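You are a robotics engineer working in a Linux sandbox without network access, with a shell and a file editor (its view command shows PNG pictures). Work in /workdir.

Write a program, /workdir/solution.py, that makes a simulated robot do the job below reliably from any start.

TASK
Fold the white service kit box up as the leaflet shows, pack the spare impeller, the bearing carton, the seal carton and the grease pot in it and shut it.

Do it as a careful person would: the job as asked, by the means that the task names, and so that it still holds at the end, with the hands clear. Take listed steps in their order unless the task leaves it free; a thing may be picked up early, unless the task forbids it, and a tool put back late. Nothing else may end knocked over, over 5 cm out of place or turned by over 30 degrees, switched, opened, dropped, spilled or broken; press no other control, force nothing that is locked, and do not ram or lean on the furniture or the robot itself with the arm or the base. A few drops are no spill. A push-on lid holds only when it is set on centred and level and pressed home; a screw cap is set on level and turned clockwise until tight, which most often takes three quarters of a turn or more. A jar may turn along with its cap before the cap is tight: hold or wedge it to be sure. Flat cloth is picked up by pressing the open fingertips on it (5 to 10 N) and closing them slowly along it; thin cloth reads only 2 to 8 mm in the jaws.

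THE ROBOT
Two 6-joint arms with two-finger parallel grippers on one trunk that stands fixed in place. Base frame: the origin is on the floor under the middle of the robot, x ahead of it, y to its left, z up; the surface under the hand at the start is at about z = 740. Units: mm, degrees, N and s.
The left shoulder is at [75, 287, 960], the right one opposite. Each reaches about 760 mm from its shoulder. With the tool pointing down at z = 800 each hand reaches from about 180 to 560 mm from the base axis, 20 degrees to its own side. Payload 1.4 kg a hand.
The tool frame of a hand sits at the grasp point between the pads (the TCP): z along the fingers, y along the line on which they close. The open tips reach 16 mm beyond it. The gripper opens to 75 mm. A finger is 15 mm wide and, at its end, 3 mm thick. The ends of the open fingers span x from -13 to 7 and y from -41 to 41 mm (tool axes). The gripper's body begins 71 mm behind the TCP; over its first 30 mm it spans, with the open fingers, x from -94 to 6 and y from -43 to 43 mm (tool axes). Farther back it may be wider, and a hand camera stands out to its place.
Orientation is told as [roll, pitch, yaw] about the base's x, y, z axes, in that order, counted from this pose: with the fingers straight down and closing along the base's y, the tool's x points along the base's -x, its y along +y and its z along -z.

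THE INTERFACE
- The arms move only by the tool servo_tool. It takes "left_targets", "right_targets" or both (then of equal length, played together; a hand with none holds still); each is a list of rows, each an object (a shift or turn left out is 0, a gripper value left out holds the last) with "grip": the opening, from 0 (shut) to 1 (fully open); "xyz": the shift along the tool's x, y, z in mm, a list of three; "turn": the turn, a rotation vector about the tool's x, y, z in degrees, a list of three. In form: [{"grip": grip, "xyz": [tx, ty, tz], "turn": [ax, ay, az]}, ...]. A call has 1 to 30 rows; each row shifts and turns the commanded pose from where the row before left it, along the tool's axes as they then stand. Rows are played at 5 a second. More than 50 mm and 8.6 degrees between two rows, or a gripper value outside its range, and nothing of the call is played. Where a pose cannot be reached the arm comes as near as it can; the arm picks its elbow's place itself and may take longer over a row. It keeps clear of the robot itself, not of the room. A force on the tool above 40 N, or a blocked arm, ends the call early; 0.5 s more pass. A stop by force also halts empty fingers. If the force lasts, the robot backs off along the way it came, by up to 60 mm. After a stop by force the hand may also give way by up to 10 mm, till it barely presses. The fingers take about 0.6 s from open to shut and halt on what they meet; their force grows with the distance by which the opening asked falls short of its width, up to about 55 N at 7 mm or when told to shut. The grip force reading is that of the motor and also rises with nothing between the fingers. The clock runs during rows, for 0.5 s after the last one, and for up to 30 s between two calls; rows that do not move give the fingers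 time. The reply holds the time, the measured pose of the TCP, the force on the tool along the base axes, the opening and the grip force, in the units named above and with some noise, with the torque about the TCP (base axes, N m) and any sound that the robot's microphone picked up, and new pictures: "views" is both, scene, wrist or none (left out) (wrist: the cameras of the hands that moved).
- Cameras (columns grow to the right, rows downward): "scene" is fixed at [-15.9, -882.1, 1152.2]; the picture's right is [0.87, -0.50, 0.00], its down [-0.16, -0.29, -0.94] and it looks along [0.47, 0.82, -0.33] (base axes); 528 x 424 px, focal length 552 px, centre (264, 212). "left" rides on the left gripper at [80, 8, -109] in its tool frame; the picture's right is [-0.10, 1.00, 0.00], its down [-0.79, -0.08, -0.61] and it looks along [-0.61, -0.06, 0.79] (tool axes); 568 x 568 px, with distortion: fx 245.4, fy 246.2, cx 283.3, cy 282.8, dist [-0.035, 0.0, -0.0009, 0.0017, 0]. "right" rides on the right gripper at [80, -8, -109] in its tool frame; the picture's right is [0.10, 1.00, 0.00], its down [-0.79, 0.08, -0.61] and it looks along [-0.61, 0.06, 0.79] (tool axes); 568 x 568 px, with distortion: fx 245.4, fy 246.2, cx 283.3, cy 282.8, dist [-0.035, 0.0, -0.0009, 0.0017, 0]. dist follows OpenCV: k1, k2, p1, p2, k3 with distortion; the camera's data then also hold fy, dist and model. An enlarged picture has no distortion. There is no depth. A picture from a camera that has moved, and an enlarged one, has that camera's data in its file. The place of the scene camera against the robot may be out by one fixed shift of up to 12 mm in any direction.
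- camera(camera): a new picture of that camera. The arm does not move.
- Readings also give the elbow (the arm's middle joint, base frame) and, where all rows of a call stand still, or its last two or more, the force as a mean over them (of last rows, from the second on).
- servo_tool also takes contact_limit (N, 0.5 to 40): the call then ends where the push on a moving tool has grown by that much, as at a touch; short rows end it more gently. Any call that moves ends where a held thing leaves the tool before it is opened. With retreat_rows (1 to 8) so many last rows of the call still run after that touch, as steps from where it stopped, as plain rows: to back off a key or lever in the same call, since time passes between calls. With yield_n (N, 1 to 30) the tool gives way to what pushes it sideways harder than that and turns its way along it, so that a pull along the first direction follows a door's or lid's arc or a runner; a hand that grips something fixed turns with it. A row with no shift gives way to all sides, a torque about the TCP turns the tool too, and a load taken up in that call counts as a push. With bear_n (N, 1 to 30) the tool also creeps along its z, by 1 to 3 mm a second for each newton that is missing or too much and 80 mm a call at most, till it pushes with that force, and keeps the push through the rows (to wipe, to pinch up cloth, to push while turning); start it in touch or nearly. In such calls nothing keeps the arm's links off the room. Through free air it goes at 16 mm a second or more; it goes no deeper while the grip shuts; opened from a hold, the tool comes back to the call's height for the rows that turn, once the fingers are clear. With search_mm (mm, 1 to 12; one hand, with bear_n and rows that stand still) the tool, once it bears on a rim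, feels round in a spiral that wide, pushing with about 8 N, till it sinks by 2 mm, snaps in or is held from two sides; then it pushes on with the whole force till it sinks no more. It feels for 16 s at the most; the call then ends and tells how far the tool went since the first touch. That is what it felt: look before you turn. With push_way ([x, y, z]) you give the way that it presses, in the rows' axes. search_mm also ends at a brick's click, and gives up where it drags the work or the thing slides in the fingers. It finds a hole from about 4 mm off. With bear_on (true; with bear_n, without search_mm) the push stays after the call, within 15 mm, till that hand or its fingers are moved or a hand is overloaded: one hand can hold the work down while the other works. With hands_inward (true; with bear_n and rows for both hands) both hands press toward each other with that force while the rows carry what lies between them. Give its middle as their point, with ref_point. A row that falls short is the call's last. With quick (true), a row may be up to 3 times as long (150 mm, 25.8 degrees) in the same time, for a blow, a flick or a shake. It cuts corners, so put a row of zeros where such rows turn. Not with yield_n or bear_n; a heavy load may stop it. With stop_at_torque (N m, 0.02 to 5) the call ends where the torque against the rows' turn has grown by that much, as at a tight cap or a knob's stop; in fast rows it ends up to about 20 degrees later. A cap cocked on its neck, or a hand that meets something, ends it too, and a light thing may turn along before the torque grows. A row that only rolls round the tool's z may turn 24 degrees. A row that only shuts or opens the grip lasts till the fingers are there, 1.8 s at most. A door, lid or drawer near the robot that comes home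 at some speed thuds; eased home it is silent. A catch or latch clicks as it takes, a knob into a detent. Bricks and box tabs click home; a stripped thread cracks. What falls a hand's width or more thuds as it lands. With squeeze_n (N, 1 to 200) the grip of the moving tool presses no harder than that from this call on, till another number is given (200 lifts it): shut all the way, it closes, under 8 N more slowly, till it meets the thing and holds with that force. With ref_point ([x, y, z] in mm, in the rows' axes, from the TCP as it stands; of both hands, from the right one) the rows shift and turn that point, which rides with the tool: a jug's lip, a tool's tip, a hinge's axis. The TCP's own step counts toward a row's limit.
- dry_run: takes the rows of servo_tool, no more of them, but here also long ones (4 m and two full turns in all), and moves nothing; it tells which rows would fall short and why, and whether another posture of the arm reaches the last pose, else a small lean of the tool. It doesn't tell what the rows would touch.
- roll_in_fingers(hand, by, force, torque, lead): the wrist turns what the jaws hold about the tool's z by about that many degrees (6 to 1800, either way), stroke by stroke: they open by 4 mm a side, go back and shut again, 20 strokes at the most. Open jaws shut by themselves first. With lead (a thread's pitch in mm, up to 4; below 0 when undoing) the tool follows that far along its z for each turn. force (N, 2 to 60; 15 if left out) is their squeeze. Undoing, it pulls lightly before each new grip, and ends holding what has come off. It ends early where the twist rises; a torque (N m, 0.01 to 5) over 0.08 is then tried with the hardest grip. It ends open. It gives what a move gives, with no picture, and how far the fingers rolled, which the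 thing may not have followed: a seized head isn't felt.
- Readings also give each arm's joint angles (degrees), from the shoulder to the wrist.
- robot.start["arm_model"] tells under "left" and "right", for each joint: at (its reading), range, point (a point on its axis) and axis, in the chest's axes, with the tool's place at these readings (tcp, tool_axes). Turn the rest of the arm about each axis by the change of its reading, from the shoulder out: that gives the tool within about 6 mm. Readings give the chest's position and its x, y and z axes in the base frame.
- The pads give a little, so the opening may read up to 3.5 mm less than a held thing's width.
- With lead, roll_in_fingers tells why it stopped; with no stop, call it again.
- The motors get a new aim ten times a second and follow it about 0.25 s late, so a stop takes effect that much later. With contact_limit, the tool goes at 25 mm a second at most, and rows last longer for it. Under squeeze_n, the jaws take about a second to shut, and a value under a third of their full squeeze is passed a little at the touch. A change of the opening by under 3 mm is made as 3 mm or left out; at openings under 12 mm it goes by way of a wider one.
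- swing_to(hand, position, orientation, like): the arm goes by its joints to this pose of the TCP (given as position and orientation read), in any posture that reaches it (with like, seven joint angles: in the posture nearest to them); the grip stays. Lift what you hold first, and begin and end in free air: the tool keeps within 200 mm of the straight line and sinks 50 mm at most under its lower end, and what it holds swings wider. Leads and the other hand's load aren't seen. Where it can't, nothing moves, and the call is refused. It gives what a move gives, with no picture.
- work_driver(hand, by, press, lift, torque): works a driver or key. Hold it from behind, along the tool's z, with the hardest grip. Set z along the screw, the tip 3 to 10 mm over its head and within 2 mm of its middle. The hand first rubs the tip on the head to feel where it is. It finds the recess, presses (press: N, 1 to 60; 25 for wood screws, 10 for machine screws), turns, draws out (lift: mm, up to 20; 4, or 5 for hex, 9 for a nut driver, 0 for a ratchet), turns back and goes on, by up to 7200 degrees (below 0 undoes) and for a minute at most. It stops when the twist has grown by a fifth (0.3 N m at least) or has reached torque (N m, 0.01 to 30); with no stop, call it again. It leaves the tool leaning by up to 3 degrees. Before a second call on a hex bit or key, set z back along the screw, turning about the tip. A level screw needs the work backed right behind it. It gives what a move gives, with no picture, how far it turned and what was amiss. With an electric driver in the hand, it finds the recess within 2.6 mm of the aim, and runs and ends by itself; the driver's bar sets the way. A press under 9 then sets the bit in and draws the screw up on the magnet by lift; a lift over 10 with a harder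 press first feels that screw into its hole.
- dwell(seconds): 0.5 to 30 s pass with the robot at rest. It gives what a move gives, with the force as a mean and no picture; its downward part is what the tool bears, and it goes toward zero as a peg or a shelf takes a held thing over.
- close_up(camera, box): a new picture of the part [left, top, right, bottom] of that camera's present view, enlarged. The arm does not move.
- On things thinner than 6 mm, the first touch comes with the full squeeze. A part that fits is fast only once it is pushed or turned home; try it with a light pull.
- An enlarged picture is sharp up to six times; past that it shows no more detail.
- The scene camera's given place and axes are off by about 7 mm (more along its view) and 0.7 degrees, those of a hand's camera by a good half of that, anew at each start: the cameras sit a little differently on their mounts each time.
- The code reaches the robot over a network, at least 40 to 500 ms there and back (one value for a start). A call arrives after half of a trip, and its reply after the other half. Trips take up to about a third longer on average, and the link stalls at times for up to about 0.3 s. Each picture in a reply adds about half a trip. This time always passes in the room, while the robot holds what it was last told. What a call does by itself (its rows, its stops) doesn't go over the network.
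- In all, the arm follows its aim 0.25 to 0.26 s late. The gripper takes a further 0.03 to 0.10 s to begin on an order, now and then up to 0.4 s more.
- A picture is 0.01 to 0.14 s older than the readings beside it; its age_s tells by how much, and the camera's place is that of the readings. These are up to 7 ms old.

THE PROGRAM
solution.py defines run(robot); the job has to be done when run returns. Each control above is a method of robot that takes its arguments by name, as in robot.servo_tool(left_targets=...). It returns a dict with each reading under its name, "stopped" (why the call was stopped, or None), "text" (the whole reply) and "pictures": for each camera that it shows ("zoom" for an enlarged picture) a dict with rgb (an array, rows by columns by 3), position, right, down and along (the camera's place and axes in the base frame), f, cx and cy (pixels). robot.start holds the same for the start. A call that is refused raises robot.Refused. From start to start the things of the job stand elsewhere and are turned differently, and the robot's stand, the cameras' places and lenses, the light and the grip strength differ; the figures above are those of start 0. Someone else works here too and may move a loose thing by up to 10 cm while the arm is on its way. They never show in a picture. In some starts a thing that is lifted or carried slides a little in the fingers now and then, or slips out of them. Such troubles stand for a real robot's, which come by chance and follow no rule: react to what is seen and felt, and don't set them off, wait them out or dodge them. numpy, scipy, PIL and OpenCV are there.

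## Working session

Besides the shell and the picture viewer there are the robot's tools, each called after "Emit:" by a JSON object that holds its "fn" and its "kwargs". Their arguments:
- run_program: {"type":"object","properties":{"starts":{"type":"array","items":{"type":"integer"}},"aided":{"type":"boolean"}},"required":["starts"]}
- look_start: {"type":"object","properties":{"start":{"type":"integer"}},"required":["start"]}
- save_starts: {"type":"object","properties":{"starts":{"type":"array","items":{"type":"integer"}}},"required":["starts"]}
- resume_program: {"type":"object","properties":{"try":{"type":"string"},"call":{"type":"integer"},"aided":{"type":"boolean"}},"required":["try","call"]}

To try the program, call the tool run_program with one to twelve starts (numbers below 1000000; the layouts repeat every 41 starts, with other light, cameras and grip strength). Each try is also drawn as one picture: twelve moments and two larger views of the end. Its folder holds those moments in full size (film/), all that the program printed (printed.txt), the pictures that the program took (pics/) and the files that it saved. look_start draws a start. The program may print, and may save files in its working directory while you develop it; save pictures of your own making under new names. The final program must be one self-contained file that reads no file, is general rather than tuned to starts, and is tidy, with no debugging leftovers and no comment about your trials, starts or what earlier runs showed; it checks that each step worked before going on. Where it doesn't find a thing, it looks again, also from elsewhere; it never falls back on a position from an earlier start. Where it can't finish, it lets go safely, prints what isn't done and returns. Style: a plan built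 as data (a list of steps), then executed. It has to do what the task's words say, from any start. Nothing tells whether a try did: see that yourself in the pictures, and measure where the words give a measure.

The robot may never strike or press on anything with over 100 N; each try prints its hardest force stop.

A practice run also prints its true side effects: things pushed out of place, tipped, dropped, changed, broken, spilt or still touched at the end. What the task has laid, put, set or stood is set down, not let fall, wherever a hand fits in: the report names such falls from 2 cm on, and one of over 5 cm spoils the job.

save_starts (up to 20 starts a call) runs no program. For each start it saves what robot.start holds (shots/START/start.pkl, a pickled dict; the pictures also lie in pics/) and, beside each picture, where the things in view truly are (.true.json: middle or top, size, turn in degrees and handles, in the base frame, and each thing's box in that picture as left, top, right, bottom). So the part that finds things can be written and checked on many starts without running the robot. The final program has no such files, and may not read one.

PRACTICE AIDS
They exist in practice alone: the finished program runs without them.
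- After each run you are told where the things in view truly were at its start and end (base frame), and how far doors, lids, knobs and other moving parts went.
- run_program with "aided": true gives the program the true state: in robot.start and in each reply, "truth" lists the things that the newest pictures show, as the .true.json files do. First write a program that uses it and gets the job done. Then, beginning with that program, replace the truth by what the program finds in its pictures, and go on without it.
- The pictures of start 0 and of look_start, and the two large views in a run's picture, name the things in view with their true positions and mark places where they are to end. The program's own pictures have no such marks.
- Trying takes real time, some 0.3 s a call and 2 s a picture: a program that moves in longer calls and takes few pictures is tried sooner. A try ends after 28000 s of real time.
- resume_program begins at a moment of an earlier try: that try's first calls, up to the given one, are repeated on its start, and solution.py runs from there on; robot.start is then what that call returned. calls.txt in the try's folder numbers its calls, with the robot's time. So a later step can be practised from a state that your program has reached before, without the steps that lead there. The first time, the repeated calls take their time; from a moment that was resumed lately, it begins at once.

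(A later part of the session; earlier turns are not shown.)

```bash
cd /workdir; cat src/p4_folding.py
```

```text
# --------------------------------------------------------------------------- folding

CREASE_MOMENT = 1.35e-3     # N m for each mm of a crease's length, once it yields
CREASE_YIELD, CREASE_SET = 10.0, 0.56
SETTING_TIME = 5.0          # s for which a fold is held; it then keeps 0.6 of its angle


def rest_after(angle):
    """The angle to which a crease springs back from this one."""
    return CREASE_SET * max(angle - CREASE_YIELD, 0)


def crease_moment(name, rest, angle):
    """The moment that holds a crease at an angle, N m."""
    share = np.clip((angle - rest) / (rest / CREASE_SET + CREASE_YIELD - rest), 0, 1)
    return CREASE_MOMENT * norm(PANEL[name].corners[1] - PANEL[name].corners[0]) * share


def crease_frame(box, name, along):
    """A point on a crease, the ways out to the panel when flat, along the crease and up."""
    panel = PANEL[name]
    out, axis, up = (box.way(way, panel.parent) for way in (panel.out, panel.axis, Z))
    return box.point(panel.hinge, panel.parent) + axis * along, out, axis, up


def edge_spots(name):
    """Places along a crease from which the panel's far edge is straight ahead."""
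    panel = PANEL[name]
    offsets = panel.corners - panel.hinge
    ends = offsets[offsets @ panel.out > panel.width - 0.5] @ panel.axis
    shares = (0.4, 0.6) if name == "inner wall" else (0.2, 0.5, 0.8)
    return [ends.min() + np.ptp(ends) * share for share in shares]


def rolled(out, up, roll, flip, lean):
    """Tool axes that close across a crease, with the hand's top rolled inward and leaned along it."""
    y, z = flip * (out * cosd(roll) + up * sind(roll)), out * sind(roll) - up * cosd(roll)
    return np.c_[cross(y, z), y, z] @ turn(Y, lean)


def lowest_x(axes):
    """The x of the fingertips' end that comes lowest."""
    return 0.5 - 5.5 * np.clip(axes[2, 0] * 10, -1, 1)


def cleared(aim):
    """The pose above an aim from which the hand is free to travel."""
    return aim.backed(45).shifted(35 * Z)


def pressing(spots, force, against=np.zeros(3), shapes=()):
    """The path and its variants for shut fingers that press the card down while the box takes these shapes."""
    def path(box, spot, heading, ahead, aside):
        axes = tool_axes(np.array([ahead, aside, -1]), turn(Z, heading) @ X)
        aim = Aim(box.point([*spot, CARD]), axes, 0, np.array([lowest_x(axes), 0, TIP]), against - force * Z)
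        return [replace(pose, shape=shape) for shape in ({}, *shapes) for pose in (aim, cleared(aim))]
    return path, product(spots, range(0, 360, 45), (-0.2, 0.1, 0.4), (-0.8, -0.4, 0, 0.4, 0.8))


def steadiness(bench, work, holds):
    """For each hold, a margin against the work turning the box on the table or tipping it over the table's edge."""
    edge = np.array([bench.edge, 0, TABLE])
    turning = abs(cross(work.p - holds.p[:, None], work.force)[..., 2]).max(1) / (36 * np.maximum(-holds.force[:, 2], 12))
    pinning = cross(holds.p - edge, holds.force)[:, 1] + cross(work.p - edge, work.force)[:, 1].min()
    return np.minimum(25 * (1 - turning), pinning / 20)


class Hold:
    """While it lasts, the helping hand presses the card down, and the working hand is at its first aim."""

    def __init__(self, rig, path, ways, helping, helps):
        self.rig, self.path, self.helping = rig, path, helping
        self.hand, self.way, self.help = rig.choose_pair(path, ways, helping, helps, partial(steadiness, rig.bench))

    def __enter__(self):
        rig, helper = self.rig, other(self.hand)
        aims = self.path(rig.box, *self.way)
        rig.approach(self.hand, aims[0])
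        rig.look(self.hand)
        press, above = self.helping(rig.box, *self.help)[:2]
        rig.travel(helper, above)
        rig.land({helper: press})
        rig.belief.nudged(1.5, 0.4)
        rig.look(self.hand)
        return self

    def __exit__(self, trouble, *_):
        rig, helper = self.rig, other(self.hand)
        if not trouble:
            rig.go(helper, rig.aim[helper].eased(), cleared(rig.aim[helper]), step=20)


def lift_edge(rig, name, span=64):
    """Start a fold: one fingertip presses inside the crease, the other squeezes the edge, the hand rolls."""
    width = PANEL[name].width
    pressing_down, rolling = (-3.5, 23, -1.5, 8), [(0, 27, 4.5, 8), (4, 27, 4.5, 8), (9, 27, 4.5, 7.5), (15, 26, 4.5, 6), (22, 24, 4.5, 4)]

    def straddle(box, along, flip, roll, press=0.0, lift=0.0, inward=0.0, opening=FULL_OPENING, bite=0):
        hinge, out, _, up = crease_frame(box, name, along)
        axes, force = rolled(out, up, roll, flip, 0), lift * (up * cosd(roll) - out * sind(roll))
        tip = np.array([lowest_x(axes), -flip * (opening / 2 + np.clip(1.5 + roll / 3, 0, 3)), TIP])
        return Aim(hinge - out * (span + 3 - width) + up * CARD / 2, axes, opening, tip,
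                   force - press * up - inward * out, cross(flip * axes[:, 1] * opening / 1000, force), bite)

    def squeezing(box, along, flip, roll, press, lift, inward):
        return straddle(box, along, flip, roll, press, lift, inward, span - roll / 6, 26)

    def path(box, *way):
        return [*[squeezing(box, *way, *state) for state in (*rolling[::-1], pressing_down)], straddle(box, *way, -3).shifted(35 * Z)]

    def at(*state):
        return squeezing(box, *way, *state).shifted(off)

    hand, way = rig.choose(path, product(edge_spots(name), (1, -1)))
    rig.approach(hand, path(rig.box, *way)[-1], rig.sweep(hand, path(rig.box, *way)))
    rig.look(hand)
    box = rig.box
    rig.go(hand, straddle(box, *way, -3.5).shifted(10 * Z), step=15)
    rig.go(hand, straddle(box, *way, -3.5, 2), step=4, rest=1)
    touch = straddle(box, *way, -3.5, 2, 0, 1.5, span)
    rig.track(hand, [touch] * 2, most=6, step=3, rest=2)
    off = rig.where(hand) - touch.p
    squeeze, pressed = (12, 14, 10)[rig.attempt % 3], at(*pressing_down)
    stages = [(replace(pressed, bite=0), {})] * 2 + [(pressed, {"rest": 3, "squeeze_n": force}) for force in (7, squeeze)]
    stages += [(at(*state), {"swing": 0.8, "persist": 2}) for state in rolling]
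    trim = np.zeros(3)
    for aim, options in stages:
        rig.go(hand, replace(aim, force=aim.force + trim), **options)
        trim = np.clip(trim + 0.6 * (aim.force - rig.felt(hand)), -7, 7)
    loose = [straddle(box, *way, *state).shifted(off + up * Z) for *state, up in ((5, 8, 0), (5, 8), (-3, 40))]
    rig.go(hand, at(5, 14, 0, 4), *loose, rest=1, persist=2)
    rig.go(hand, loose[-1].shifted(35 * Z), step=25, squeeze_n=200)


def raise_edge(rig, name, angle, tip, thrust):
    """Start a fold: the pad of an open finger thrusts against the edge of `tip` and carries it up."""
    width = (PANEL[tip].hinge - PANEL[name].hinge) @ PANEL[name].out + PANEL[tip].width

    def touch(box, along, flip, skew, a, onward=0.0, thrust=0.0, lead=0.0):
        hinge, out, _, up = crease_frame(box, name, along)
        axes = rolled(out, up, 0.2 * a - 5, flip, 0) @ turn(Z, skew)
        pad = np.array([0.5, flip * FULL_OPENING / 2, TIP - min(width * sind(box.angle(name)) + CARD / 2, 10)])
        force = onward * (up * cosd(a) - out * sind(a)) - thrust * min(1, (100 - a) / 85) * (out * cosd(a) + up * sind(a))
        return Aim(hinge + width * (out * cosd(a + lead) + up * sind(a + lead)), axes, FULL_OPENING, pad, force, shape={name: a})

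    def path(box, *way):
        rest = box.angle(name)
        beside = touch(box, *way, rest).shifted(7 * box.way(PANEL[name].out, PANEL[name].parent))
        return [beside.shifted((18 + width * sind(angle)) * Z), beside, *[touch(box, *way, a, need + 0.6, thrust, 300 / width) for a in (rest, 15, angle)]]

    need = crease_moment(name, 0, 90) / width * 1000
    out = rig.box.way(PANEL[name].out)
    with Hold(rig, path, product(edge_spots(tip), (1, -1), (0, -12, 12)), *pressing(behind(name), 10 + 1.2 * thrust, 0.35 * thrust * out)) as hold:
        hand, way, box = hold.hand, hold.way, rig.box
        rest, beside = box.angle(name), path(box, *way)[1]
        rig.go(hand, beside.shifted(8 * Z))
        rig.go(hand, replace(beside, force=-1.5 * Z), step=4, rest=1)
        rig.go(hand, touch(box, *way, rest, -1.5, 2), rest=1)
        rig.go(hand, touch(box, *way, rest, -1, thrust))
        low, a, extra = rig.where(hand)[2] - width * sind(rest), rest, 0.0
        for _ in range(25):
            aim = touch(box, *way, a, need + extra, thrust, 300 / width)
            rig.go(hand, aim, step=3)
            before, a = a, np.degrees(np.arcsin(np.clip((rig.where(hand)[2] - low) / width, 0, 1)))
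            extra += 0.6 * (a - before < 120 / width)
            if a > angle or extra > 2.5 or (touch(box, *way, a).p - rig.where(hand)) @ out > 25:
                break
        rig.go(hand, rig.here(hand).shifted(5 * out), path(box, *way)[0])


def behind(name, backs=(50, 90, 130)):
    """Places on a panel's parent that lie behind its crease."""
    panel, parent = PANEL[name], PANEL[PANEL[name].parent]
    spots = [panel.hinge - panel.out * back + panel.axis * along for back in backs for along in range(-60, 61, 30)]
    return [tuple(spot[:2]) for spot in spots if (spot @ parent.normals.T < (parent.corners * parent.normals).sum(1) - 14).all()]


def pushing(box, name, along, roll, flip, lean, need, depth, opening=0):
    """A finger whose back touches a panel's outside near its edge; `need` N at the edge turn the panel."""
    panel = PANEL[name]
    out, radial, onward = box.way(panel.out), box.way(panel.out, name), box.way(Z, name)
    angle = (atand(radial[2], radial @ out) + 45) % 360 - 45
    edge = box.point(panel.hinge + panel.axis * along + panel.out * panel.width - Z * CARD / 2, name)
    axes = rolled(out, Z, roll, flip, lean)
    if angle < 90 + roll:       # the edge lies against the finger's back, where only friction carries it up
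        p = edge + (out * sind(roll) - Z * cosd(roll)) * depth + flip * axes[:, 1] * (3 + depth / 6)
        slope = min(90 - angle, 9 - roll)
        force = (Z * sind(slope) - out * cosd(slope)) * need / sind(angle + slope)
    else:
        p = edge - radial * depth * 0.8 - onward * (1 + 3.5 * cosd(angle - 90 - roll))
        force = onward * need * panel.width / (panel.width - depth * 0.8)
    return Aim(p, axes, opening, np.array([lowest_x(axes), -flip * opening / 2, TIP]), force)


def fold_over(rig, name, angle):
    """Push a lifted panel over to an angle while the other hand holds its parent down."""
    width = PANEL[name].width

    def path(box, along, flip, lean, first, last):
        rest, out = box.angle(name), box.way(PANEL[name].out)

        def at(a):
            roll, depth = np.interp(a, (30, 90), (first, last)), np.interp(a, (60, 90), (min(width * sind(rest), 12), 12))
            need = 900 * crease_moment(name, rest, a + 4) / width + np.interp(a, (134, 146), (0, 4))     # then the ears bend too
            return replace(pushing(box.folded({name: a}), name, along, roll, flip, lean, need, depth), shape={name: a})
        beside = at(rest).eased().shifted(8 * out)
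        pushes = [at(a) for a in np.r_[np.linspace(rest, 132, 10), np.linspace(132, angle, 4)[1:]]]
        back = [at(a).eased() for a in np.linspace(angle, 0.55 * angle, 4)[1:]]
        return [beside.shifted(30 * Z), beside, *pushes, *back, back[-1].shifted(4 * out + 35 * Z)]

    ways = product(edge_spots(name), (1, -1), (-25, 0, 25, 45), np.array([-30, -20]) + max(rig.box.angle(name), 10), (0, 20))
    with Hold(rig, path, ways, *pressing(behind(name, (50, 90)), 20, shapes=[{name: a} for a in (90, 120, angle)])) as hold:
        hand, aims = hold.hand, path(rig.box, *hold.way)
        rig.go(hand, aims[0], aims[1].shifted(8 * Z), step=15)
        rig.go(hand, replace(aims[1], force=-1.5 * Z), replace(aims[2], force=aims[2].force - Z), step=4, rest=1)
        rig.track(hand, aims[3:-4] + aims[-5:-4] * 2, free=rig.box.way(PANEL[name].axis), step=4)
        rig.wait(SETTING_TIME)
        rig.go(hand, *aims[-4:], step=15)


def twist_ear(rig, name, last=154):
    """Pinch an ear from above and turn it round its crease while the other hand holds the base."""
    ear, side = PANEL[name], PANEL[name].parent

    def path(box, flip, upright, lean, ahead):
        rest = box.angle(name)

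        def at(a, opening=CARD, upright=upright):
            shape = {side: upright, name: a}
            bent = box.folded(shape)
            out, top = bent.way(ear.out, name), bent.way(PANEL[side].out, name)
            pinch = bent.point(ear.hinge + ear.out * (32 if flip < 0 else 36) + PANEL[side].out * 2, name)
            axes = tool_axes(-top * cosd(lean) + out * sind(lean), flip * out)
            torque = bent.way(ear.axis, name) * crease_moment(name, rest, a) * (opening == CARD)
            return Aim(pinch, axes, opening, torque=torque, bite=9 * (opening == CARD), shape=shape, touching=(name, side))
        first, final = replace(at(rest + ahead, 60), p=at(rest, 60, box.angle(side)).p, shape={}), at(90, 30, 87)
        return [first.backed(40), first, *[at(a) for a in np.linspace(rest + ahead, last, 6)],
                at(90, upright=87).eased(), final, final.backed(40)]

    ways = product((1, -1), (78, 85), (-20, 0, 20), (0, 15))
    with Hold(rig, path, ways, *pressing(product((-40, 0, 40), (-120, -50, 50, 120)), 12)) as hold:
        hand, aims = hold.hand, path(rig.box, *hold.way)
        rig.go(hand, *aims[:2])
        rig.pinch(hand, aims[2], 30)
        rig.go(hand, *aims[3:-3], swing=7, rest=1)
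        rig.wait(SETTING_TIME)
        rig.go(hand, *aims[-3:], swing=8, step=15, squeeze_n=200)


def tip_up(rig, name, angle):
    """Start a fold from its other end: one hand keeps the panel flat, the other pinches a side and tips the box up."""
    panel = PANEL[name]

    def tipped(a):
        return {name: a, "lying": name}

    def path(box, side, v, flip, lean):
        def at(a, opening=CARD, lift=0.0):
            shape = {**tipped(a), side: box.angle(side) - 0.25 * a * ("side" in name)}
            bent, wall = box.folded(shape), PANEL[side]
            axes = tool_axes(bent.way(Y * sind(lean) - wall.out * cosd(lean), side), bent.way(flip * Y))
            return Aim(bent.point(wall.hinge + 33 * wall.out + v * Y, side), axes, opening, force=lift * bent.way(Z),
                       bite=9 * (opening == CARD), shape=shape, touching=(side,))
        lifting = [at(a, lift=2.5) for a in np.linspace(0, angle, 7)[1:]]
        return [at(0, 30).backed(45), at(0, 30), at(0), *lifting, *[at(a) for a in np.linspace(angle, 0, 5)[1:]], at(0, 30), at(0, 30).backed(45)]

    sides = [side for side in ("left side", "right side") if side != name]
    ways = product(sides, *(((-30, 30), (1, -1), (-30, 0, 30)) if "side" in name else ((-15,), (1, -1), (15, 30, 45, 55))))
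    spots = [tuple(panel.hinge + 24 * panel.out + along * panel.axis)[:2] for along in (-40, -15, 15, 40)]
    with Hold(rig, path, ways, *pressing(spots, 21, shapes=[tipped(angle)])) as hold:
        hand, aims = hold.hand, path(rig.box, *hold.way)
        rig.go(hand, *aims[:2])
        rig.pinch(hand, aims[2], 30)
        rig.go(hand, *aims[3:9], swing=5)
        rig.wait(SETTING_TIME)
        rig.go(hand, *aims[9:11], swing=5)
    rig.go(hand, *aims[11:], swing=5, squeeze_n=200)


def swing_lid(rig, last=165):
    """Put the shut fingers behind the lifted lid and push it up and over, so that both its creases set."""
    def shape(a):
        return {"back wall": min(a, 90), "lid": max(a - 90, 0)}

    def path(box, along, flip, first, lean):
        rest = box.angle("back wall") + box.angle("lid")

        def at(a, off=0.0, force=1.5, deep=1):
            bent = box.folded(shape(a))
            roll, under = np.interp(a, (20, 100, 160), (first, -25, -10)), np.interp(a, (20, 60, 150), (15, 20, 80))
            gap = max(under * sind(roll + 90 - a), 0) + 4 + off
            axes = rolled(box.way(Y), Z, roll, flip, lean)
            return Aim(bent.point([along, 343 - under * deep, -gap], "flap"), axes, 0, force=bent.way(force * Z, "flap"),
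                       shape=shape(a), touching=("flap",), alone=a > 125)
        back = [replace(at(a, force=0), shape={}, touching=("flap", "lid"), alone=True) for a in np.linspace(last, 80, 4)[1:]]
        return [at(rest, 12, 0, -1.5), at(rest, 12, 0), *map(at, np.r_[np.linspace(rest, 125, 7), np.linspace(125, last, 4)[1:]]), *back, back[-1].backed(40)]

    ways = product((-45, 0, 45), (1, -1), (-55, -40), (-30, 0, 30))
    with Hold(rig, path, ways, *pressing(product((-45, 0, 45), (-40, -25)), 14, shapes=[shape(125)])) as hold:
        hand, aims = hold.hand, path(rig.box, *hold.way)
        rig.go(hand, *aims[:9], step=15)
    for name, angle in shape(125).items():
        rig.belief.expect(name, angle, 10)
    rig.park(other(hand))
    rig.go(hand, *aims[9:-4], step=15)
    rig.wait(SETTING_TIME)
    rig.go(hand, *aims[-4:], step=20)


def change_to(box, goal):
    return np.r_[goal[:2] - box.place[:2], wrapped(goal[2] - box.place[2])]


def carry(rig, goal):
    """Pinch a standing wall and slide the box to a new place."""
    change = change_to(rig.box, goal)

    def path(box, u, v, flip, lean):
        thick = CARD if abs(u) > 90 else 10
        axes = rolled(box.way(X if thick == CARD else Y), Z, 0, flip, lean)
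        first = Aim(box.point([u, v, 36]), axes, thick, bite=9, touching=tuple(INDEX))
        aims = []
        for share in np.linspace(0, 1, 5):
            moved = Box(box.place + change * share, box.angles)
            aims.append(replace(first, p=moved.point([u, v, 36]), axes=moved.axes @ box.axes.T @ axes, shape={"place": tuple(moved.place)}))
        before, after = (replace(aim, opening=30, bite=0) for aim in (aims[0], aims[-1]))
        return [before.backed(40), before, *aims, after, after.backed(40)]

    walls = {"left side": (-96.5, -30), "right side": (96.5, -30), "inner wall": (0, -83.2)}
    spots = [spot for name, spot in walls.items() if rig.box.angle(name) > 80]
    hand, way = rig.choose(path, [(*spot, flip, lean) for spot, flip, lean in product(spots, (1, -1), (-30, 0, 30))])
    aims = path(rig.box, *way)
    rig.approach(hand, aims[0], rig.sweep(hand, aims))
    rig.look(hand)
    aims = path(rig.box, *way)
    rig.go(hand, *aims[:2])
    rig.pinch(hand, aims[2], 30)
    rig.go(hand, *aims[3:-2], step=12, rest=2)
    rig.belief.x[PLACE] += change
    rig.go(hand, *aims[-2:], squeeze_n=200)


def twist_panel(rig, name, pinches, carried, last):
    """Pinch a panel of the lid and turn it round its crease while the other hand holds the base.

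    `pinches` are places on the flat blank; `carried` are the angles by which the lid may give way meanwhile."""
    panel, moving = PANEL[name], (name, "back wall", "lid")

    def path(box, pinch, flip, lean, ahead, given):
        rest = np.array([box.angle(crease) for crease in moving])

        def at(angles, opening=CARD):
            shape = dict(zip(moving, angles))
            bent, inward = box.folded(shape), turn(Z, lean) @ -Y
            axes = tool_axes(bent.way(inward, name), bent.way(flip * cross(inward, Z), name))
            torque = bent.way(panel.axis, name) * crease_moment(name, rest[0], angles[0]) * (opening == CARD)
            return Aim(bent.point([*pinch, CARD / 2], name), axes, opening, torque=torque, bite=9 * (opening == CARD),
                       shape=shape, touching=(name,))
        first, final = rest + [ahead, 0, 0], np.array([last, *(rest[1:] + given * np.array([0.6, 0.4]))])
        start = replace(at(first, 40), p=at(rest).p, shape={})
        loose = max(0.6 * last, first[0]), *(rest[1:] + final[1:]) / 2
        return [start.backed(35), start, *map(at, np.linspace(first, final, 7)), at(loose).eased(), at(loose, 22), at(loose, 22).backed(30)]

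    ways = product(pinches, (1, -1), (-45, -30, -15, 0, 15, 30, 45), (0, 20), carried)
    with Hold(rig, path, ways, *pressing(product((-55, 0, 55), (-45, -10)), 12)) as hold:
        hand, aims = hold.hand, path(rig.box, *hold.way)
        rig.go(hand, *aims[:2])
        rig.pinch(hand, aims[2], 40)
        for aim in aims[3:-3]:
            rig.go(hand, aim, swing=7, persist=2)
        rig.wait(SETTING_TIME)
        rig.go(hand, *aims[-3:], swing=8, step=15, squeeze_n=200, persist=2)


def twist_wing(rig, name):
    twist_panel(rig, name, [(123 * np.sign(PANEL[name].hinge[0]), 274)], (0, 20), 152)


def twist_flap(rig):
    """The flap is left well short of square: it then presses on the front wall and keeps the lid shut."""
    twist_panel(rig, "flap", [(-40, 329), (40, 329)], (0, -12), 100)


def shut_lid(rig):
    """One hand stands the back wall up and lowers the lid; the other holds the front wall as a shoehorn for the flap."""
    def horn(box, u, flip, lean):
        def at(roll, gap, outward=0, down=0):
            return Aim(box.point([u, -78, 54]), rolled(box.way(-Y), Z, -roll, flip, lean), gap,
                       np.array([0.5, -flip * gap / 2, TIP - 11]), box.way([0, -outward, -down]), touching=tuple(INDEX))
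        return [at(45, 27, 0, 4), at(45, 27).shifted(45 * Z), at(35, 30, 0, 1), at(25, 35), at(14, 40), at(14, 40).backed(50)]

    def path(box, along, flip, lean, last):
        back, lid = box.angle("back wall"), box.angle("lid")

        def at(upright, over, reach, push, drag=0.0, off=0.0):
            a, shape = upright + over, {"back wall": upright, "lid": over}
            bent, axes = box.folded(shape), rolled(box.way(Y), Z, np.interp(a, (45, 110, 180), (-60, -45, last)), flip, lean)
            spot = [along, 137.5 + reach, -off - np.interp(a, (45, 90, 160), (8, 4, 0))]
            return Aim(bent.point(spot, "lid"), axes, 0, force=bent.way([0, drag * push, push], "lid"), shape=shape, touching=("lid",))
        reach, low = np.interp(back + lid, (45, 85), (140, 15)), max(back, 42)
        sliding = [at(back + (low - back) * share, lid + 10 * share, reach + (15 - reach) * share, 0.5 + share) for share in (0, 0.33, 0.67, 1)]
        rising = [at(a, lid + 14, 18, np.interp(a, (42, 90), (1, 3.5))) for a in np.linspace(low, 90, 4)[1:]]
        climbing = [at(90, *state, 0.6) for state in ((57, 35, 3.5), (61, 65, 2.5), (63, 95, 2), (64, 115, 2))]
        closing = [at(90, over, 110, push, 0.2) for over, push in ((63, 4), (66, 7), (72, 8), (78, 8), (82, 9))]
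        return [at(back, lid, reach, 0, off=15).backed(35), at(back, lid, reach, 0, off=15), *sliding, *rising, *climbing, *closing,
                at(90, 90, 110, 12, 0.2)]

    with Hold(rig, path, product((-30, 0, 30), (1, -1), (-30, 0, 30), (-30, -15)), horn, product((-25, 0, 25), (1, -1), (-20, 0, 20))) as hold:
        hand, helper, aims = hold.hand, other(hold.hand), path(rig.box, *hold.way)
        horns = horn(rig.box, *hold.help)
        for aim in aims[:14]:
            rig.go(hand, aim, step=8)
        for aim in horns[2:5]:
            rig.go(helper, aim, swing=3)
        for aim in aims[14:-1]:
            rig.go(hand, aim, step=4, rest=1)
        rig.go(helper, horns[5])
    for share in (0.1, 0.4, 0.7, 1):
        if rig.where(hand)[2] > aims[-1].p[2]:
            rig.go(hand, replace(aims[-1], force=aims[-1].force * share), step=3, rest=2)
    rig.wait(SETTING_TIME)
    rig.go(hand, aims[-1].eased().shifted(15 * Z), step=5)
    rig.go(hand, aims[-1].eased().shifted(120 * Z + 60 * rig.box.way(Y)), step=20)


def roll_front(rig, opening=58):
    """Push the front wall up and the inner wall over it, then squeeze the two until the tabs click."""
    names = "front wall", "wall top", "inner wall"

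    def straddle(box, along, flip, lean, v, z, gap, roll=0, inner=False, **load):
        """The fingertip outside the wall, or the inner one, is at v and z."""
        axes = rolled(box.way(-Y), Z, roll, flip, lean)
        return Aim(box.point([-along, v, z]), axes, gap, np.array([lowest_x(axes), (0.5 - inner) * flip * gap, TIP]),
                   shape=dict(zip(names, (90, 90, np.interp(z, (20, 52), (90, 10))))), **load)

    def from_flat(box, roll, *way):
        rest, out = [box.angle(name) for name in names], box.way(-Y)

        def push(angles, need, depth=14):
            shape = dict(zip(names, angles))
            tilt = np.interp(sum(angles), (40, 120), (-10, roll))
            return replace(pushing(box.folded(shape), "inner wall", way[0], tilt, *way[1:], need, depth, opening), shape=shape)
        under = push(rest, 0.6, 18)
        beside = under.eased().shifted(12 * out)
        rising = [under] + [push((a, rest[1] + 4, rest[2] + 3), 2.2, 18) for a in np.linspace(rest[0] + 10, 90, 6)]
        over = [push((88, a, 10), 4) for a in np.linspace(15, 60, 4)]
        down = [straddle(box, *way, -48, z, 56, inner=True, force=pull * out - 7 * Z) for z, pull in ((59, 2), (49, 1.5), (43, 0))]
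        return [beside.shifted(40 * Z), beside, *rising, *over, *down]

    def from_half_rolled(box, _, *way):
        """The outer finger stands the front wall up before the inner one comes down on the inner wall."""
        rest, out = box.angle(names[0]), box.way(-Y)
        rising = [replace(straddle(box, *way, -89 - 35 * cosd(a), 35 * sind(a), 62, -25, force=-push * out), shape={names[0]: a}, touching=names)
                  for a, push in zip(np.linspace(rest, 88, 4), (0, 2, 4, 6))]
        beside = rising[0].shifted(12 * out)
        return [beside.shifted(45 * Z), beside, *rising, straddle(box, *way, -90, 35, 44, -10, force=-4 * out - 7 * Z, touching=names)]

    def squeezes(box, way, z):
        """Lift the tabs over the base to their slots, then draw the inner wall down."""
        return [straddle(box, *way, -88, z, 10, tilt, force=-down * Z, bite=10, touching=names)
                for tilt, down in ((5, 3), (-6, 3), (10, 7), (10, 18))]

    def path(box, *way):
        begun = sum(box.angle(name) for name in names) > 125
        return (from_half_rolled if begun else from_flat)(box, *way) + squeezes(box, way[1:], 9)

    ways = product((0, 10), (-15, 15), (1, -1), (-20, 0, 20))
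    with Hold(rig, path, ways, *pressing([(u, v) for u in (-20, 0, 20) for v in (30, 50)], 18)) as hold:
        hand, box, way, aims = hold.hand, rig.box, hold.way[1:], path(rig.box, *hold.way)
        rig.go(hand, *aims[:2])
        for aim in aims[2:-4]:
            rig.go(hand, aim, step=6, persist=3)
        rig.heard = ""
        for down in (3, 10, 16):
            rig.go(hand, straddle(box, *way, -87.5, 9, 31, 5, force=-down * Z), step=5, rest=1, squeeze_n=10, persist=3)
            if rig.where(hand)[2] < TABLE + 15:
                break
        for z in (11, 17, 17):
            for aim, squeeze in zip(squeezes(box, way, z), (45, 45, 8, 12)):
                if "click" not in rig.heard:
                    rig.go(hand, aim, rest=3, squeeze_n=squeeze, persist=3)
            if "click" in rig.heard:
                break
            rig.go(hand, *[straddle(box, *way, -90, up, 17, 5) for up in (9, 20)], step=5, rest=1, persist=3)
        free, top = straddle(box, *way, -95, 12, 24), straddle(box, *way, -83.5, 54, 0)
        rig.go(hand, free, free.backed(58), top.shifted(12 * Z), step=20, squeeze_n=200)
        if "click" in rig.heard:
            rig.go(hand, top, replace(top, force=-18 * Z), step=4, rest=2)
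            rig.go(hand, top, top.backed(40), step=15)


def drag(rig, goal, force=12):
    """Slide the blank over the table, pressing it down with both hands."""
    start, change = rig.box.place, 1.1 * change_to(rig.box, goal)
    spots = [list(product((-50, 0, 50), vs)) for vs in ((-120, -50), (160, 220))]
    count = int(max(norm(change[:2]) / 20, abs(change[2]) / 5)) + 1

    def path(box, spot, heading, ahead, aside, count=1):
        axes = tool_axes(np.array([ahead, aside, -1]), turn(Z, heading) @ X)
        points = [Box(start + change * share, box.angles).point([*spot, CARD]) for share in np.linspace(0, 1, count + 1)]
        pull = unit(points[1] - points[0]) * 0.42 * force
        aims = [Aim(p, axes, 0, np.array([lowest_x(axes), 0, TIP]), pull - force * Z) for p in points]
        return [aims[0].eased().shifted(40 * Z), *aims, aims[-1].eased().shifted(40 * Z)]

    ways = [list(product(part, range(0, 360, 90), (-0.2, 0.1, 0.4, 0.7), (-0.4, 0, 0.4))) for part in spots]
    hand, *chosen = rig.choose_pair(path, ways[0], path, ways[1], lambda work, holds: 99 + 0 * holds.opening)
    paths = {h: path(rig.box, *way, count) for h, way in zip((hand, other(hand)), chosen)}
    rig.approach(hand, paths[hand][0])
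    rig.travel(other(hand), paths[other(hand)][0])
    rig.look(hand)
    rig.move({h: [aims[1].eased(), replace(aims[1], force=-force * Z), *aims[1:-1]] for h, aims in paths.items()}, step=8, rest=2)
    spots = [rig.where(h) for h in paths]
    rig.move({h: [rig.here(h), rig.here(h).shifted(60 * Z)] for h in paths}, step=20)
    before = [aims[1].p for aims in paths.values()]
    turned = atand(*(spots[1] - spots[0])[1::-1]) - atand(*(before[1] - before[0])[1::-1])
    middle = np.mean(spots, 0) + turn(Z, turned) @ (rig.box.origin - np.mean(before, 0))
    rig.belief.x[PLACE] = *middle[:2], start[2] + wrapped(turned)
    rig.belief.nudged(0.15 * norm(change[:2]), 0.15 * abs(change[2]))
```

```bash
cd /workdir; cat src/p3_motion.py
```

```text
# --------------------------------------------------------------------------- moving

LEAST_GAP = 9.0     # mm between the two arms


@dataclass
class Aim:
    """A wish for one hand: its point `at` (tool frame) is at p and exerts this force and torque."""
    p: np.ndarray
    axes: np.ndarray
    opening: float
    at: np.ndarray = field(default_factory=lambda: TIP * Z)
    force: np.ndarray = field(default_factory=lambda: np.zeros(3))
    torque: np.ndarray = field(default_factory=lambda: np.zeros(3))
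    bite: float = 0.0       # the fingers are told to close this much farther than `opening`
    shape: dict = field(default_factory=dict)       # the creases' angles expected by then
    touching: tuple = ()    # the panels that the fingers may touch
    item: Item = None       # the thing that the fingers are after
    alone: bool = False     # whether the other hand has left by then

    @property
    def tcp(self):
        return self.p - apply(self.axes, self.at)

    def shifted(self, by):
        return replace(self, p=self.p + by)

    def eased(self):
        return replace(self, force=np.zeros(3), torque=np.zeros(3))

    def backed(self, by):
        """The same pose drawn back along the fingers, without force."""
        return self.eased().shifted(-by * self.axes[:, 2])

    def toward(self, other, share):
        def mix(name):
            return getattr(self, name) + (getattr(other, name) - getattr(self, name)) * share
        axes = self.axes @ spin(rotvec(self.axes.T @ other.axes) * share)
        return Aim(mix("p"), axes, mix("opening"), mix("at"), mix("force"), mix("torque"), mix("bite"))


def other(hand):
    return HANDS[1 - HANDS.index(hand)]


def watch_post(hand):
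    """Where a hand is clear of the work and has the whole box in view."""
    s = side_of(hand)
    return Aim(np.array([280, -320.0 * s, 1000]), turn(Z, 15 * s) @ turn(X, 32 * s) @ DOWN @ turn(Y, -25), FULL_OPENING, 0 * Z)


def stacked(aims):
    """Many aims as one, with arrays for its numbers."""
    return Aim(*(np.array([getattr(aim, name) for aim in aims], float) for name in ("p", "axes", "opening", "at", "force", "torque")))


def soft_min(margins):
    return -6 * np.log(sum(np.exp(-np.maximum(margin, -600) / 6) for margin in margins))


@dataclass
class Option:
    """One way to make a move, with a score that grows with its margins."""
    score: float
    margin: float
    hand: str
    way: tuple
    aims: list


class Rig:
    """The robot with what is believed about it: moves are wished in true coordinates."""

    def __init__(self, robot):
        self.robot, self.reply, self.belief = robot, robot.start, Belief()
        self.command, self.wished, self.heading, self.aim, self.grip = {}, {}, {}, {}, {}
        self.bench, self.items = None, deepcopy(KIT)
        self.held = {}          # by hand, the aim at which it took the thing that it holds
        self.rehearsing = False
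        self.attempt = 0        # how often the present step has been tried before
        self.heard = ""
        self.caution = {"other arm": 0, "body": 0}      # mm kept in addition from what the robot has refused to come near
        self.adrift = set()     # hands whose commanded pose is known only roughly
        for hand in HANDS:
            self.forget_command(hand)
            self.grip[hand] = FULL_OPENING
        self.first = {}         # the cameras' first views, which tell how each sits and tints
        for camera, picture in robot.start["pictures"].items():
            self.first[camera] = self.view(camera, picture=picture)

    @property
    def box(self):
        return self.belief.box

    @property
    def spare(self):
        """The least margin with which a way of doing a thing is taken."""
        return -2 - 0.5 * min(self.attempt, 4)

    # readings

    def read_pose(self, hand):
        angles = Rotation.from_euler("xyz", self.reply[hand + "_orientation"], degrees=True)
        return np.array(self.reply[hand + "_position"], float), angles.as_matrix() @ DOWN

    def opening(self, hand):
        return self.reply[hand + "_gripper_width"]

    def felt(self, hand):
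        """The force with which the tool pushes on its surroundings."""
        return -np.array(self.reply[hand + "_wrist_force"], float)

    def link_angles(self, hand):
        """The joint readings corrected for flex and backlash."""
        q = joints_for(hand, *self.read_pose(hand))
        links, lead = chain(hand, q), joints_for(hand, *self.command[hand]) - q
        band = friction(links)
        load = weight_torque(links) - (lead - np.clip(lead, -band, band)) * STIFFNESS
        return q + FLEX * load - BACKLASH * np.clip(lead / 0.3, -1, 1)

    def pose(self, hand):
        return self.belief.true_pose(hand, self.link_angles(hand))

    def where(self, hand, at=None):
        p, axes = self.pose(hand)
        return p + axes @ (self.aim[hand].at if at is None else at)

    def here(self, hand):
        """An aim for the pose that the hand has now, without any force."""
        return Aim(self.where(hand), self.pose(hand)[1], self.opening(hand), self.aim[hand].at, bite=self.aim[hand].bite)

    def capsules(self, hand):
        return arm_capsules(hand, self.link_angles(hand) + self.belief.x[SLOT[hand]][:6], self.opening(hand))

    # pictures

    def view(self, camera, window=None, picture=None):
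        """A picture, or an enlarged part of one, with its camera's true pose."""
        if picture is None and window is None:
            picture = self.robot.camera(camera=camera)["pictures"][camera]
        elif picture is None:
            picture = self.robot.close_up(camera=camera, box=[int(c) for c in window])["pictures"]["zoom"]
        view = View(picture)
        p, axes = (np.zeros(3), np.eye(3)) if camera == "scene" else self.read_pose(camera)
        q = None if camera == "scene" else self.link_angles(camera)
        view.source = camera, q, (axes.T @ (view.eye - p), axes.T @ view.axes)
        view.eye, view.axes = self.belief.camera(*view.source, self.belief.x)
        view.table = self.first[camera].table if camera in self.first else view.table_tints()
        view.mark_arms(np.array([self.capsules(hand) for hand in HANDS]))
        return view

    def close_view(self, camera, points, spare):
        """An enlarged picture of these points."""
        lens = copy(self.first[camera])
        lens.eye, lens.axes = self.belief.camera(camera, self.link_angles(camera) if camera in HANDS else None, lens.source[2], self.belief.x)
        return self.view(camera, lens.window(points, spare))

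    def look(self, hand):
        """Refine the box's place against a hand; if it isn't made out from there, another camera has to show it in its place."""
        share = self.belief.see_box(self.view(hand))
        if share is not None and share < 0.4:
            views = (self.close_view(camera, self.box.corners(), 20) for camera in (other(hand), "scene"))
            if not any((self.belief.see_box(view) or 0) > 0.45 for view in views):
                raise Trouble("the box is not where it was")

    # commands

    def forget_command(self, hand, command=None):
        """Start afresh from where the hand is; the robot now commands this pose, or else the measured one."""
        self.command[hand] = command or self.read_pose(hand)
        self.wished[hand], self.heading[hand] = joints_for(hand, *self.command[hand]), np.zeros(6)
        bite = self.aim[hand].bite if hand in self.aim else 0
        p, axes = self.pose(hand)
        self.aim[hand] = Aim(p + axes[:, 2] * TIP, axes, self.opening(hand), bite=bite)

    def posture(self, hand, aim):
        """The link angles for an aim, their chain, and the joint torques that its push takes."""
        q = self.belief.link_angles(hand, aim.tcp, aim.axes)
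        links = chain(hand, q)
        return q, links, apply(cross(links[2], aim.p[..., None, :] - links[3]), aim.force) / 1000 + apply(links[2], aim.torque)

    def command_for(self, hand, aim):
        """The pose to command so that the soft, sticky joints bring the tool to the aim."""
        q, links, push = self.posture(hand, aim)
        self.heading[hand] = np.clip(self.heading[hand] + (q - self.wished[hand]) / 0.15, -1, 1)
        self.wished[hand] = q
        lead = friction(links) * self.heading[hand] - RESTING_BIAS + push / STIFFNESS
        q = q - FLEX * (weight_torque(links) - push) + BACKLASH * np.clip(lead / 0.3, -1, 1) + lead
        if joint_room(q) < -6:
            raise Trouble(f"the {hand} arm can't reach {aim.p.round()}")
        return chain(hand, np.clip(q, LIMITS[:, 0] + 0.3, LIMITS[:, 1] - 0.3))[:2]

    def move(self, paths, step=10.0, swing=4.0, rest=0, rows_per_call=30, **options):
        """Lead hands through lists of aims, with at most `step` mm and `swing` degrees to a row."""
        saved = dict(self.wished), dict(self.heading)
        poses = {hand: [] for hand in paths}
        last = dict(self.aim)
        try:
            for stage in zip(*paths.values()):
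                count = 1
                for hand, aim in zip(paths, stage):
                    before = last[hand]
                    count = max(count, norm(aim.tcp - before.tcp) / step, norm(aim.force - before.force) / 4,
                                norm(rotvec(before.axes.T @ aim.axes)) / swing, abs(aim.opening - before.opening) / 25)
                count = int(np.ceil(count - 1e-3))
                for hand, aim in zip(paths, stage):
                    between = [last[hand].toward(aim, k / count) for k in range(1, count + 1)]
                    poses[hand] += [(*self.command_for(hand, a), max(a.opening - a.bite, 0)) for a in between]
                    last[hand] = aim
        except Trouble:
            self.wished, self.heading = saved
            raise
        self.aim = last
        self.play({hand: path + path[-1:] * rest for hand, path in poses.items()}, rows_per_call, **options)

    def play(self, poses, rows_per_call, persist=False, **options):
        """Send commanded poses as rows; with persist, go on when the card slips from the fingers."""
        rows, stages = {hand: [] for hand in poses}, []
        before = dict(self.command)
        for k, stage in enumerate(zip(*poses.values())):
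            steps = {hand: (p - self.command[hand][0], rotvec(self.command[hand][1].T @ axes))
                     for hand, (p, axes, _) in zip(poses, stage)}
            count = int(max(max(norm(shift) / 49, norm(angle) / 8.5) for shift, angle in steps.values())) + 1
            stages += [k] * count
            for hand, (p, axes, grip) in zip(poses, stage):
                (shift, angle), now = steps[hand], self.command[hand][1]
                for _ in range(count):
                    row = {"xyz": (now.T @ shift / count).tolist(), "turn": (angle / count).tolist()}
                    if abs(grip - self.grip[hand]) > 0.05:
                        row["grip"], self.grip[hand] = float(np.clip(grip / FULL_OPENING, 0, 1)), grip
                    rows[hand].append(row)
                    now = now @ spin(angle / count)
                self.command[hand] = p, axes
        for first in range(0, len(stages), rows_per_call):
            targets = {hand + "_targets": part[first:first + rows_per_call] for hand, part in rows.items()}
            self.reply = self.robot.servo_tool(**targets, **options)
            stop, short = self.reply["stopped"], "short" in self.reply["text"]
            self.heard += " ".join(re.findall(r"heard:.*", self.reply["text"]))
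            if not stop and not short:
                continue
            self.adrift.update(HANDS if stop else poses)
            self.caution = {name: room + 8 * (name in self.reply["text"]) for name, room in self.caution.items()}
            row = re.search(r"row (\d+)", stop or self.reply["text"])
            k = stages[first + int(row.group(1)) - 1] if row else stages[first]
            if persist and "left the tool" in (stop or ""):
                count = len(poses[hand]) - k
                left = {h: poses[h][k:] if h in poses else [(*before[h], self.grip[h])] * count for h in HANDS}
                self.command = {h: self.read_pose(h) for h in HANDS}
                self.grip.update(dict.fromkeys(poses, -1))
                return self.play(left, rows_per_call, persist - 1, **options)
            for hand in HANDS if stop else poses:
                self.forget_command(hand, None if stop else poses[hand][k - 1][:2] if k else before[hand])
                self.grip[hand] = -1
            raise Trouble(stop or "a move fell short")

    def wait(self, seconds):
        self.reply = self.robot.dwell(seconds=seconds)

    def go(self, hand, *aims, **options):
        self.move({hand: list(aims)}, **options)

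    def pinch(self, hand, aim, squeeze):
        """Shut the fingers on card, wait until they are there, and feel that it is between them."""
        for rest in (3, 2, 2):
            self.go(hand, aim, rest=rest, squeeze_n=squeeze)
            if self.opening(hand) < aim.opening + 1:
                break
        if not 0.3 * aim.opening < self.opening(hand) < aim.opening + 5:
            raise Trouble("the card is not flat in the fingers")

    def track(self, hand, aims, most=30, free=np.zeros(3), **options):
        """Go from aim to aim against a load that is only roughly known, making up for what the hand was off, except along `free`."""
        trim = np.zeros(3)
        for aim in aims:
            self.go(hand, aim.shifted(trim), **options)
            off = aim.p - self.where(hand)
            trim = trim + 0.7 * (off - free * (off @ free))
            trim *= most / max(norm(trim), most)

    def land(self, aims):
        """Set fingertips down lightly at their aims, then press where they have come to rest."""
        self.move({hand: [aim.eased().shifted(10 * Z)] for hand, aim in aims.items()}, step=15)
        self.move({hand: [replace(aim.eased(), force=-2 * Z)] for hand, aim in aims.items()}, step=4, rest=1)
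        off = {hand: self.where(hand) - aim.p for hand, aim in aims.items()}
        self.move({hand: [aim.shifted(off[hand])] for hand, aim in aims.items()})
        return off

    # travel through free air

    def room(self, hand, q, opening, others, box):
        """How far the arm at these sets of angles keeps from the robot, the table, the box and the leaflet."""
        segments = arm_capsules(hand, q, opening)
        points = beads(segments)
        balls = np.min([points[..., 2] - BEAD_RADII - TABLE - 10, self.bench.leaflet_room(points) - BEAD_RADII + 20,
                        box.clearances(points, BEAD_RADII, False)], 0)
        return np.min([body_room(segments) - self.caution["body"], arm_gaps(segments, others) - 10 - self.caution["other arm"],
                       balls.min(-1), 4 * joint_room(q) + 10], 0)

    def route(self, hand, start, goal, opening):
        """Joint angles that lead from start to goal clear of everything."""
        others, box = self.capsules(other(hand)), self.box
        ends = np.array([start, goal])
        at_ends = np.maximum(self.room(hand, ends, opening, others, box) - 2, [-np.inf, -15])

        def clear(a, b):
            q = np.linspace(a, b, int(abs(b - a).max() / 2.5) + 2)
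            need = (at_ends + abs(q[:, None] - ends).max(2) * 0.6).min(1)
            return (self.room(hand, q, opening, others, box) >= np.minimum(need, 22)).all()

        def raised(q, by):
            p, axes = chain(hand, q)[:2]
            return np.clip(joints_for(hand, p + by * Z, axes), LIMITS[:, 0] + 5, LIMITS[:, 1] - 5)

        if clear(start, goal):
            return [start, goal]
        random = np.random.default_rng(0)
        for attempt in range(150):
            lift, scatter = (30, 70, 120, 180)[attempt % 4], min(attempt // 4, 6) * np.array([4, 2, 2, 4, 4, 6])
            path = [start] + [raised(q + random.normal(size=6) * scatter, lift) for q in (start, goal)] + [goal]
            if all(clear(a, b) for a, b in zip(path, path[1:])):
                return path
        raise Trouble(f"no free way for the {hand} arm")

    def travel(self, hand, aim):
        """Go to an aim through free air."""
        offsets = self.belief.x[SLOT[hand]][:6]
        if hand in self.adrift:
            self.forget_command(hand)
            with suppress(self.robot.Refused):
                self.reply = self.robot.swing_to(hand=hand, position=self.reply[hand + "_position"],
                                                 orientation=self.reply[hand + "_orientation"])
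            self.adrift.discard(hand)
        start, goal = (np.clip(self.belief.link_angles(hand, a.tcp, a.axes), *LIMITS.T) for a in (self.aim[hand], aim))
        path = self.route(hand, start + offsets, goal + offsets, aim.opening)
        aims = []
        for a, b in zip(path, path[1:]):
            count = int(abs(b - a).max() / 5) + 1
            for k in range(1, count + 1):
                p, axes = self.belief.true_pose(hand, a + (b - a) * k / count - offsets)
                aims.append(replace(aim, p=p + axes @ aim.at, axes=axes))
        self.go(hand, *aims[:-1], aims[-1].toward(aim, 1), step=45, swing=8, rest=1)

    def park(self, hand):
        if norm(self.aim[hand].tcp - watch_post(hand).tcp) > 1:
            self.travel(hand, watch_post(hand))

    def approach(self, hand, aim, sweep=None):
        """Travel to an aim; the other arm first makes way if it stands in the room needed."""
        sweep = self.sweep(hand, [aim]) if sweep is None else sweep
        if arm_room(sweep, self.capsules(other(hand))) < 35:
            self.park(other(hand))
        try:
            self.travel(hand, aim)
        except Trouble:
            self.park(other(hand))
            self.travel(hand, aim)

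    # choosing among the ways to do a thing

    def filled(self, hand, aim):
        """The capsules that an arm fills at these aims, both truly and as commanded."""
        q, links, push = self.posture(hand, aim)
        commanded = q + push * (FLEX + 1 / STIFFNESS) + friction(links) * np.tanh(2 * push)
        return arm_capsules(hand, np.array([q + self.belief.x[SLOT[hand]][:6], commanded]), aim.opening), commanded

    def sweep(self, hand, aims):
        """The capsules that an arm fills on its way through these aims."""
        steps = aims[:1]
        for a, b in zip(aims, aims[1:]):
            count = int(max(norm(b.tcp - a.tcp) / 30, norm(rotvec(a.axes.T @ b.axes)) / 13)) + 1
            steps += [a.toward(b, k / count) for k in range(1, count + 1)]
        return self.filled(hand, stacked(steps))[0]

    def margins(self, hand, aims, box):
        """By how much each aim keeps from each limit, in about comparable units."""
        aim = stacked(aims)
        q, links, push = self.posture(hand, aim)
        segments, commanded = self.filled(hand, aim)
        points = beads(segments[0])
        shaft = apply(points - aim.tcp[:, None], aim.axes[..., 2]) < -12
        card, things, groups = np.zeros(len(aims)), np.full(len(aims), np.inf), {}
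        for k, one in enumerate(aims):
            groups.setdefault((tuple(one.shape.items()), one.touching, one.item), []).append(k)
        for (shape, touching, item), group in groups.items():
            bent, ignored = box.folded(dict(shape)), ON_FINGER[:, None] & np.isin(list(INDEX), touching)
            card[group] = np.where(shaft[group], bent.clearances(points[group], BEAD_RADII, ignored), np.inf).min(1)
            if item:
                rest = [thing.distances(points[group]) - BEAD_RADII for thing in self.items if thing.name != item.name and thing.place is not None]
                things[group] = np.min([bent.clearances(points[group], BEAD_RADII, np.arange(len(PANELS)) == 0) + 6, *rest], (0, 2))
        return {
            "joints": np.minimum(joint_room(q), joint_room(commanded)),
            "load": 40 * (1 - abs(push) / MOST_TORQUE).min(1),
            "lag": (MOST_LAG - norm(chain(hand, commanded)[0] - links[0])) / 2,
            "body": (body_room(segments).min(0) - 6 - self.caution["body"]) / 1.5,
            "leaflet": (self.bench.leaflet_room(points) - BEAD_RADII).min(1) / 1.5,
            "table": 2 * (np.where(shaft, points[..., 2] - BEAD_RADII, np.inf).min(1) - TABLE),
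            "edge": np.where(aim.force[:, 2] < -9, (aim.p[:, 0] - self.bench.edge - 15) / 1.5, np.inf),
            "card": 6 + 2 * card,
            "things": 3 + things}

    def rank(self, path, ways, hands=HANDS):
        """The feasible ways to call path(box, *way), as options with the best first."""
        box, options = self.box, []
        paths = [(way, path(box, *way)) for way in ways]
        if not paths:
            return []
        whole = stacked([aim for _, aims in paths for aim in aims])
        for hand in hands:
            reach = joint_room(self.belief.link_angles(hand, whole.tcp, whole.axes)).reshape(len(paths), -1).min(1)
            chosen = [entry for entry, room in zip(paths, reach) if room > self.spare]
            for first in range(0, len(chosen), 100):
                batch = chosen[first:first + 100]
                margins = self.margins(hand, [aim for _, aims in batch for aim in aims], box)
                least = np.reshape(list(margins.values()), (len(margins), len(batch), -1)).min(2)
                options += [Option(score, worst, hand, *entry) for score, worst, entry in zip(soft_min(least), least.min(0), batch)
                            if worst > self.spare]
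        return sorted(options, key=lambda option: -option.score)

    def choose(self, path, ways):
        """The hand and the way that suit a one-handed move best."""
        options = self.rank(path, ways)
        if not options:
            raise OutOfReach("neither arm can do that where things lie")
        if self.rehearsing:
            raise Rehearsed(options[0].margin)
        return options[0].hand, options[0].way

    def choose_pair(self, path, ways, helping, helps, margin):
        """The best hand and way for a move, and the best way for the other hand to help."""
        options, helps, best = self.rank(path, ways), list(helps), (-np.inf,)
        least = LEAST_GAP + self.caution["other arm"]
        for hand in HANDS:
            workers = [option for option in options if option.hand == hand][:24]
            helpers = self.rank(helping, helps, [other(hand)]) if workers else []
            if not helpers:
                continue
            holds, scores = stacked([helper.aims[0] for helper in helpers]), np.array([helper.score for helper in helpers])
            posts, sweeps = self.filled(other(hand), holds)[0][1], {}
            for worker in workers:
                helped = [aim for aim in worker.aims if not aim.alone]
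                sweep, joint = self.sweep(hand, helped), margin(stacked(helped), holds)
                hopeful = np.flatnonzero((joint > self.spare) & (soft_min([worker.score, scores, joint]) > best[0] + 0.3))
                nearest = sweep[1, np.argsort(norm(sweep[1, :, 0, 0] - holds.p.mean(0)))[[0, sweep.shape[1] // 3]]]
                gaps = arm_gaps(posts[hopeful, None], nearest, 2 * len(FINGER)).min(1) - least
                bounds = soft_min([worker.score, scores[hopeful], joint[hopeful], gaps / 2])
                for bound, k in sorted(zip(bounds[gaps > self.spare], hopeful[gaps > self.spare]), reverse=True)[:40]:
                    if bound < best[0] + 0.3:
                        break
                    if k not in sweeps:
                        sweeps[k] = self.sweep(other(hand), helpers[k].aims)
                    gap = arm_room(sweep, sweeps[k]) - least
                    if gap > self.spare:
                        best = max(best, (soft_min([worker.score, scores[k], joint[k], gap / 2]),
                                          min(worker.margin, helpers[k].margin, joint[k], gap / 2), hand, worker.way, helpers[k].way))
        if len(best) == 1:
            raise OutOfReach("the arms can't do that together where the box lies")
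        if self.rehearsing:
            raise Rehearsed(best[1])
        return best[2:]
```

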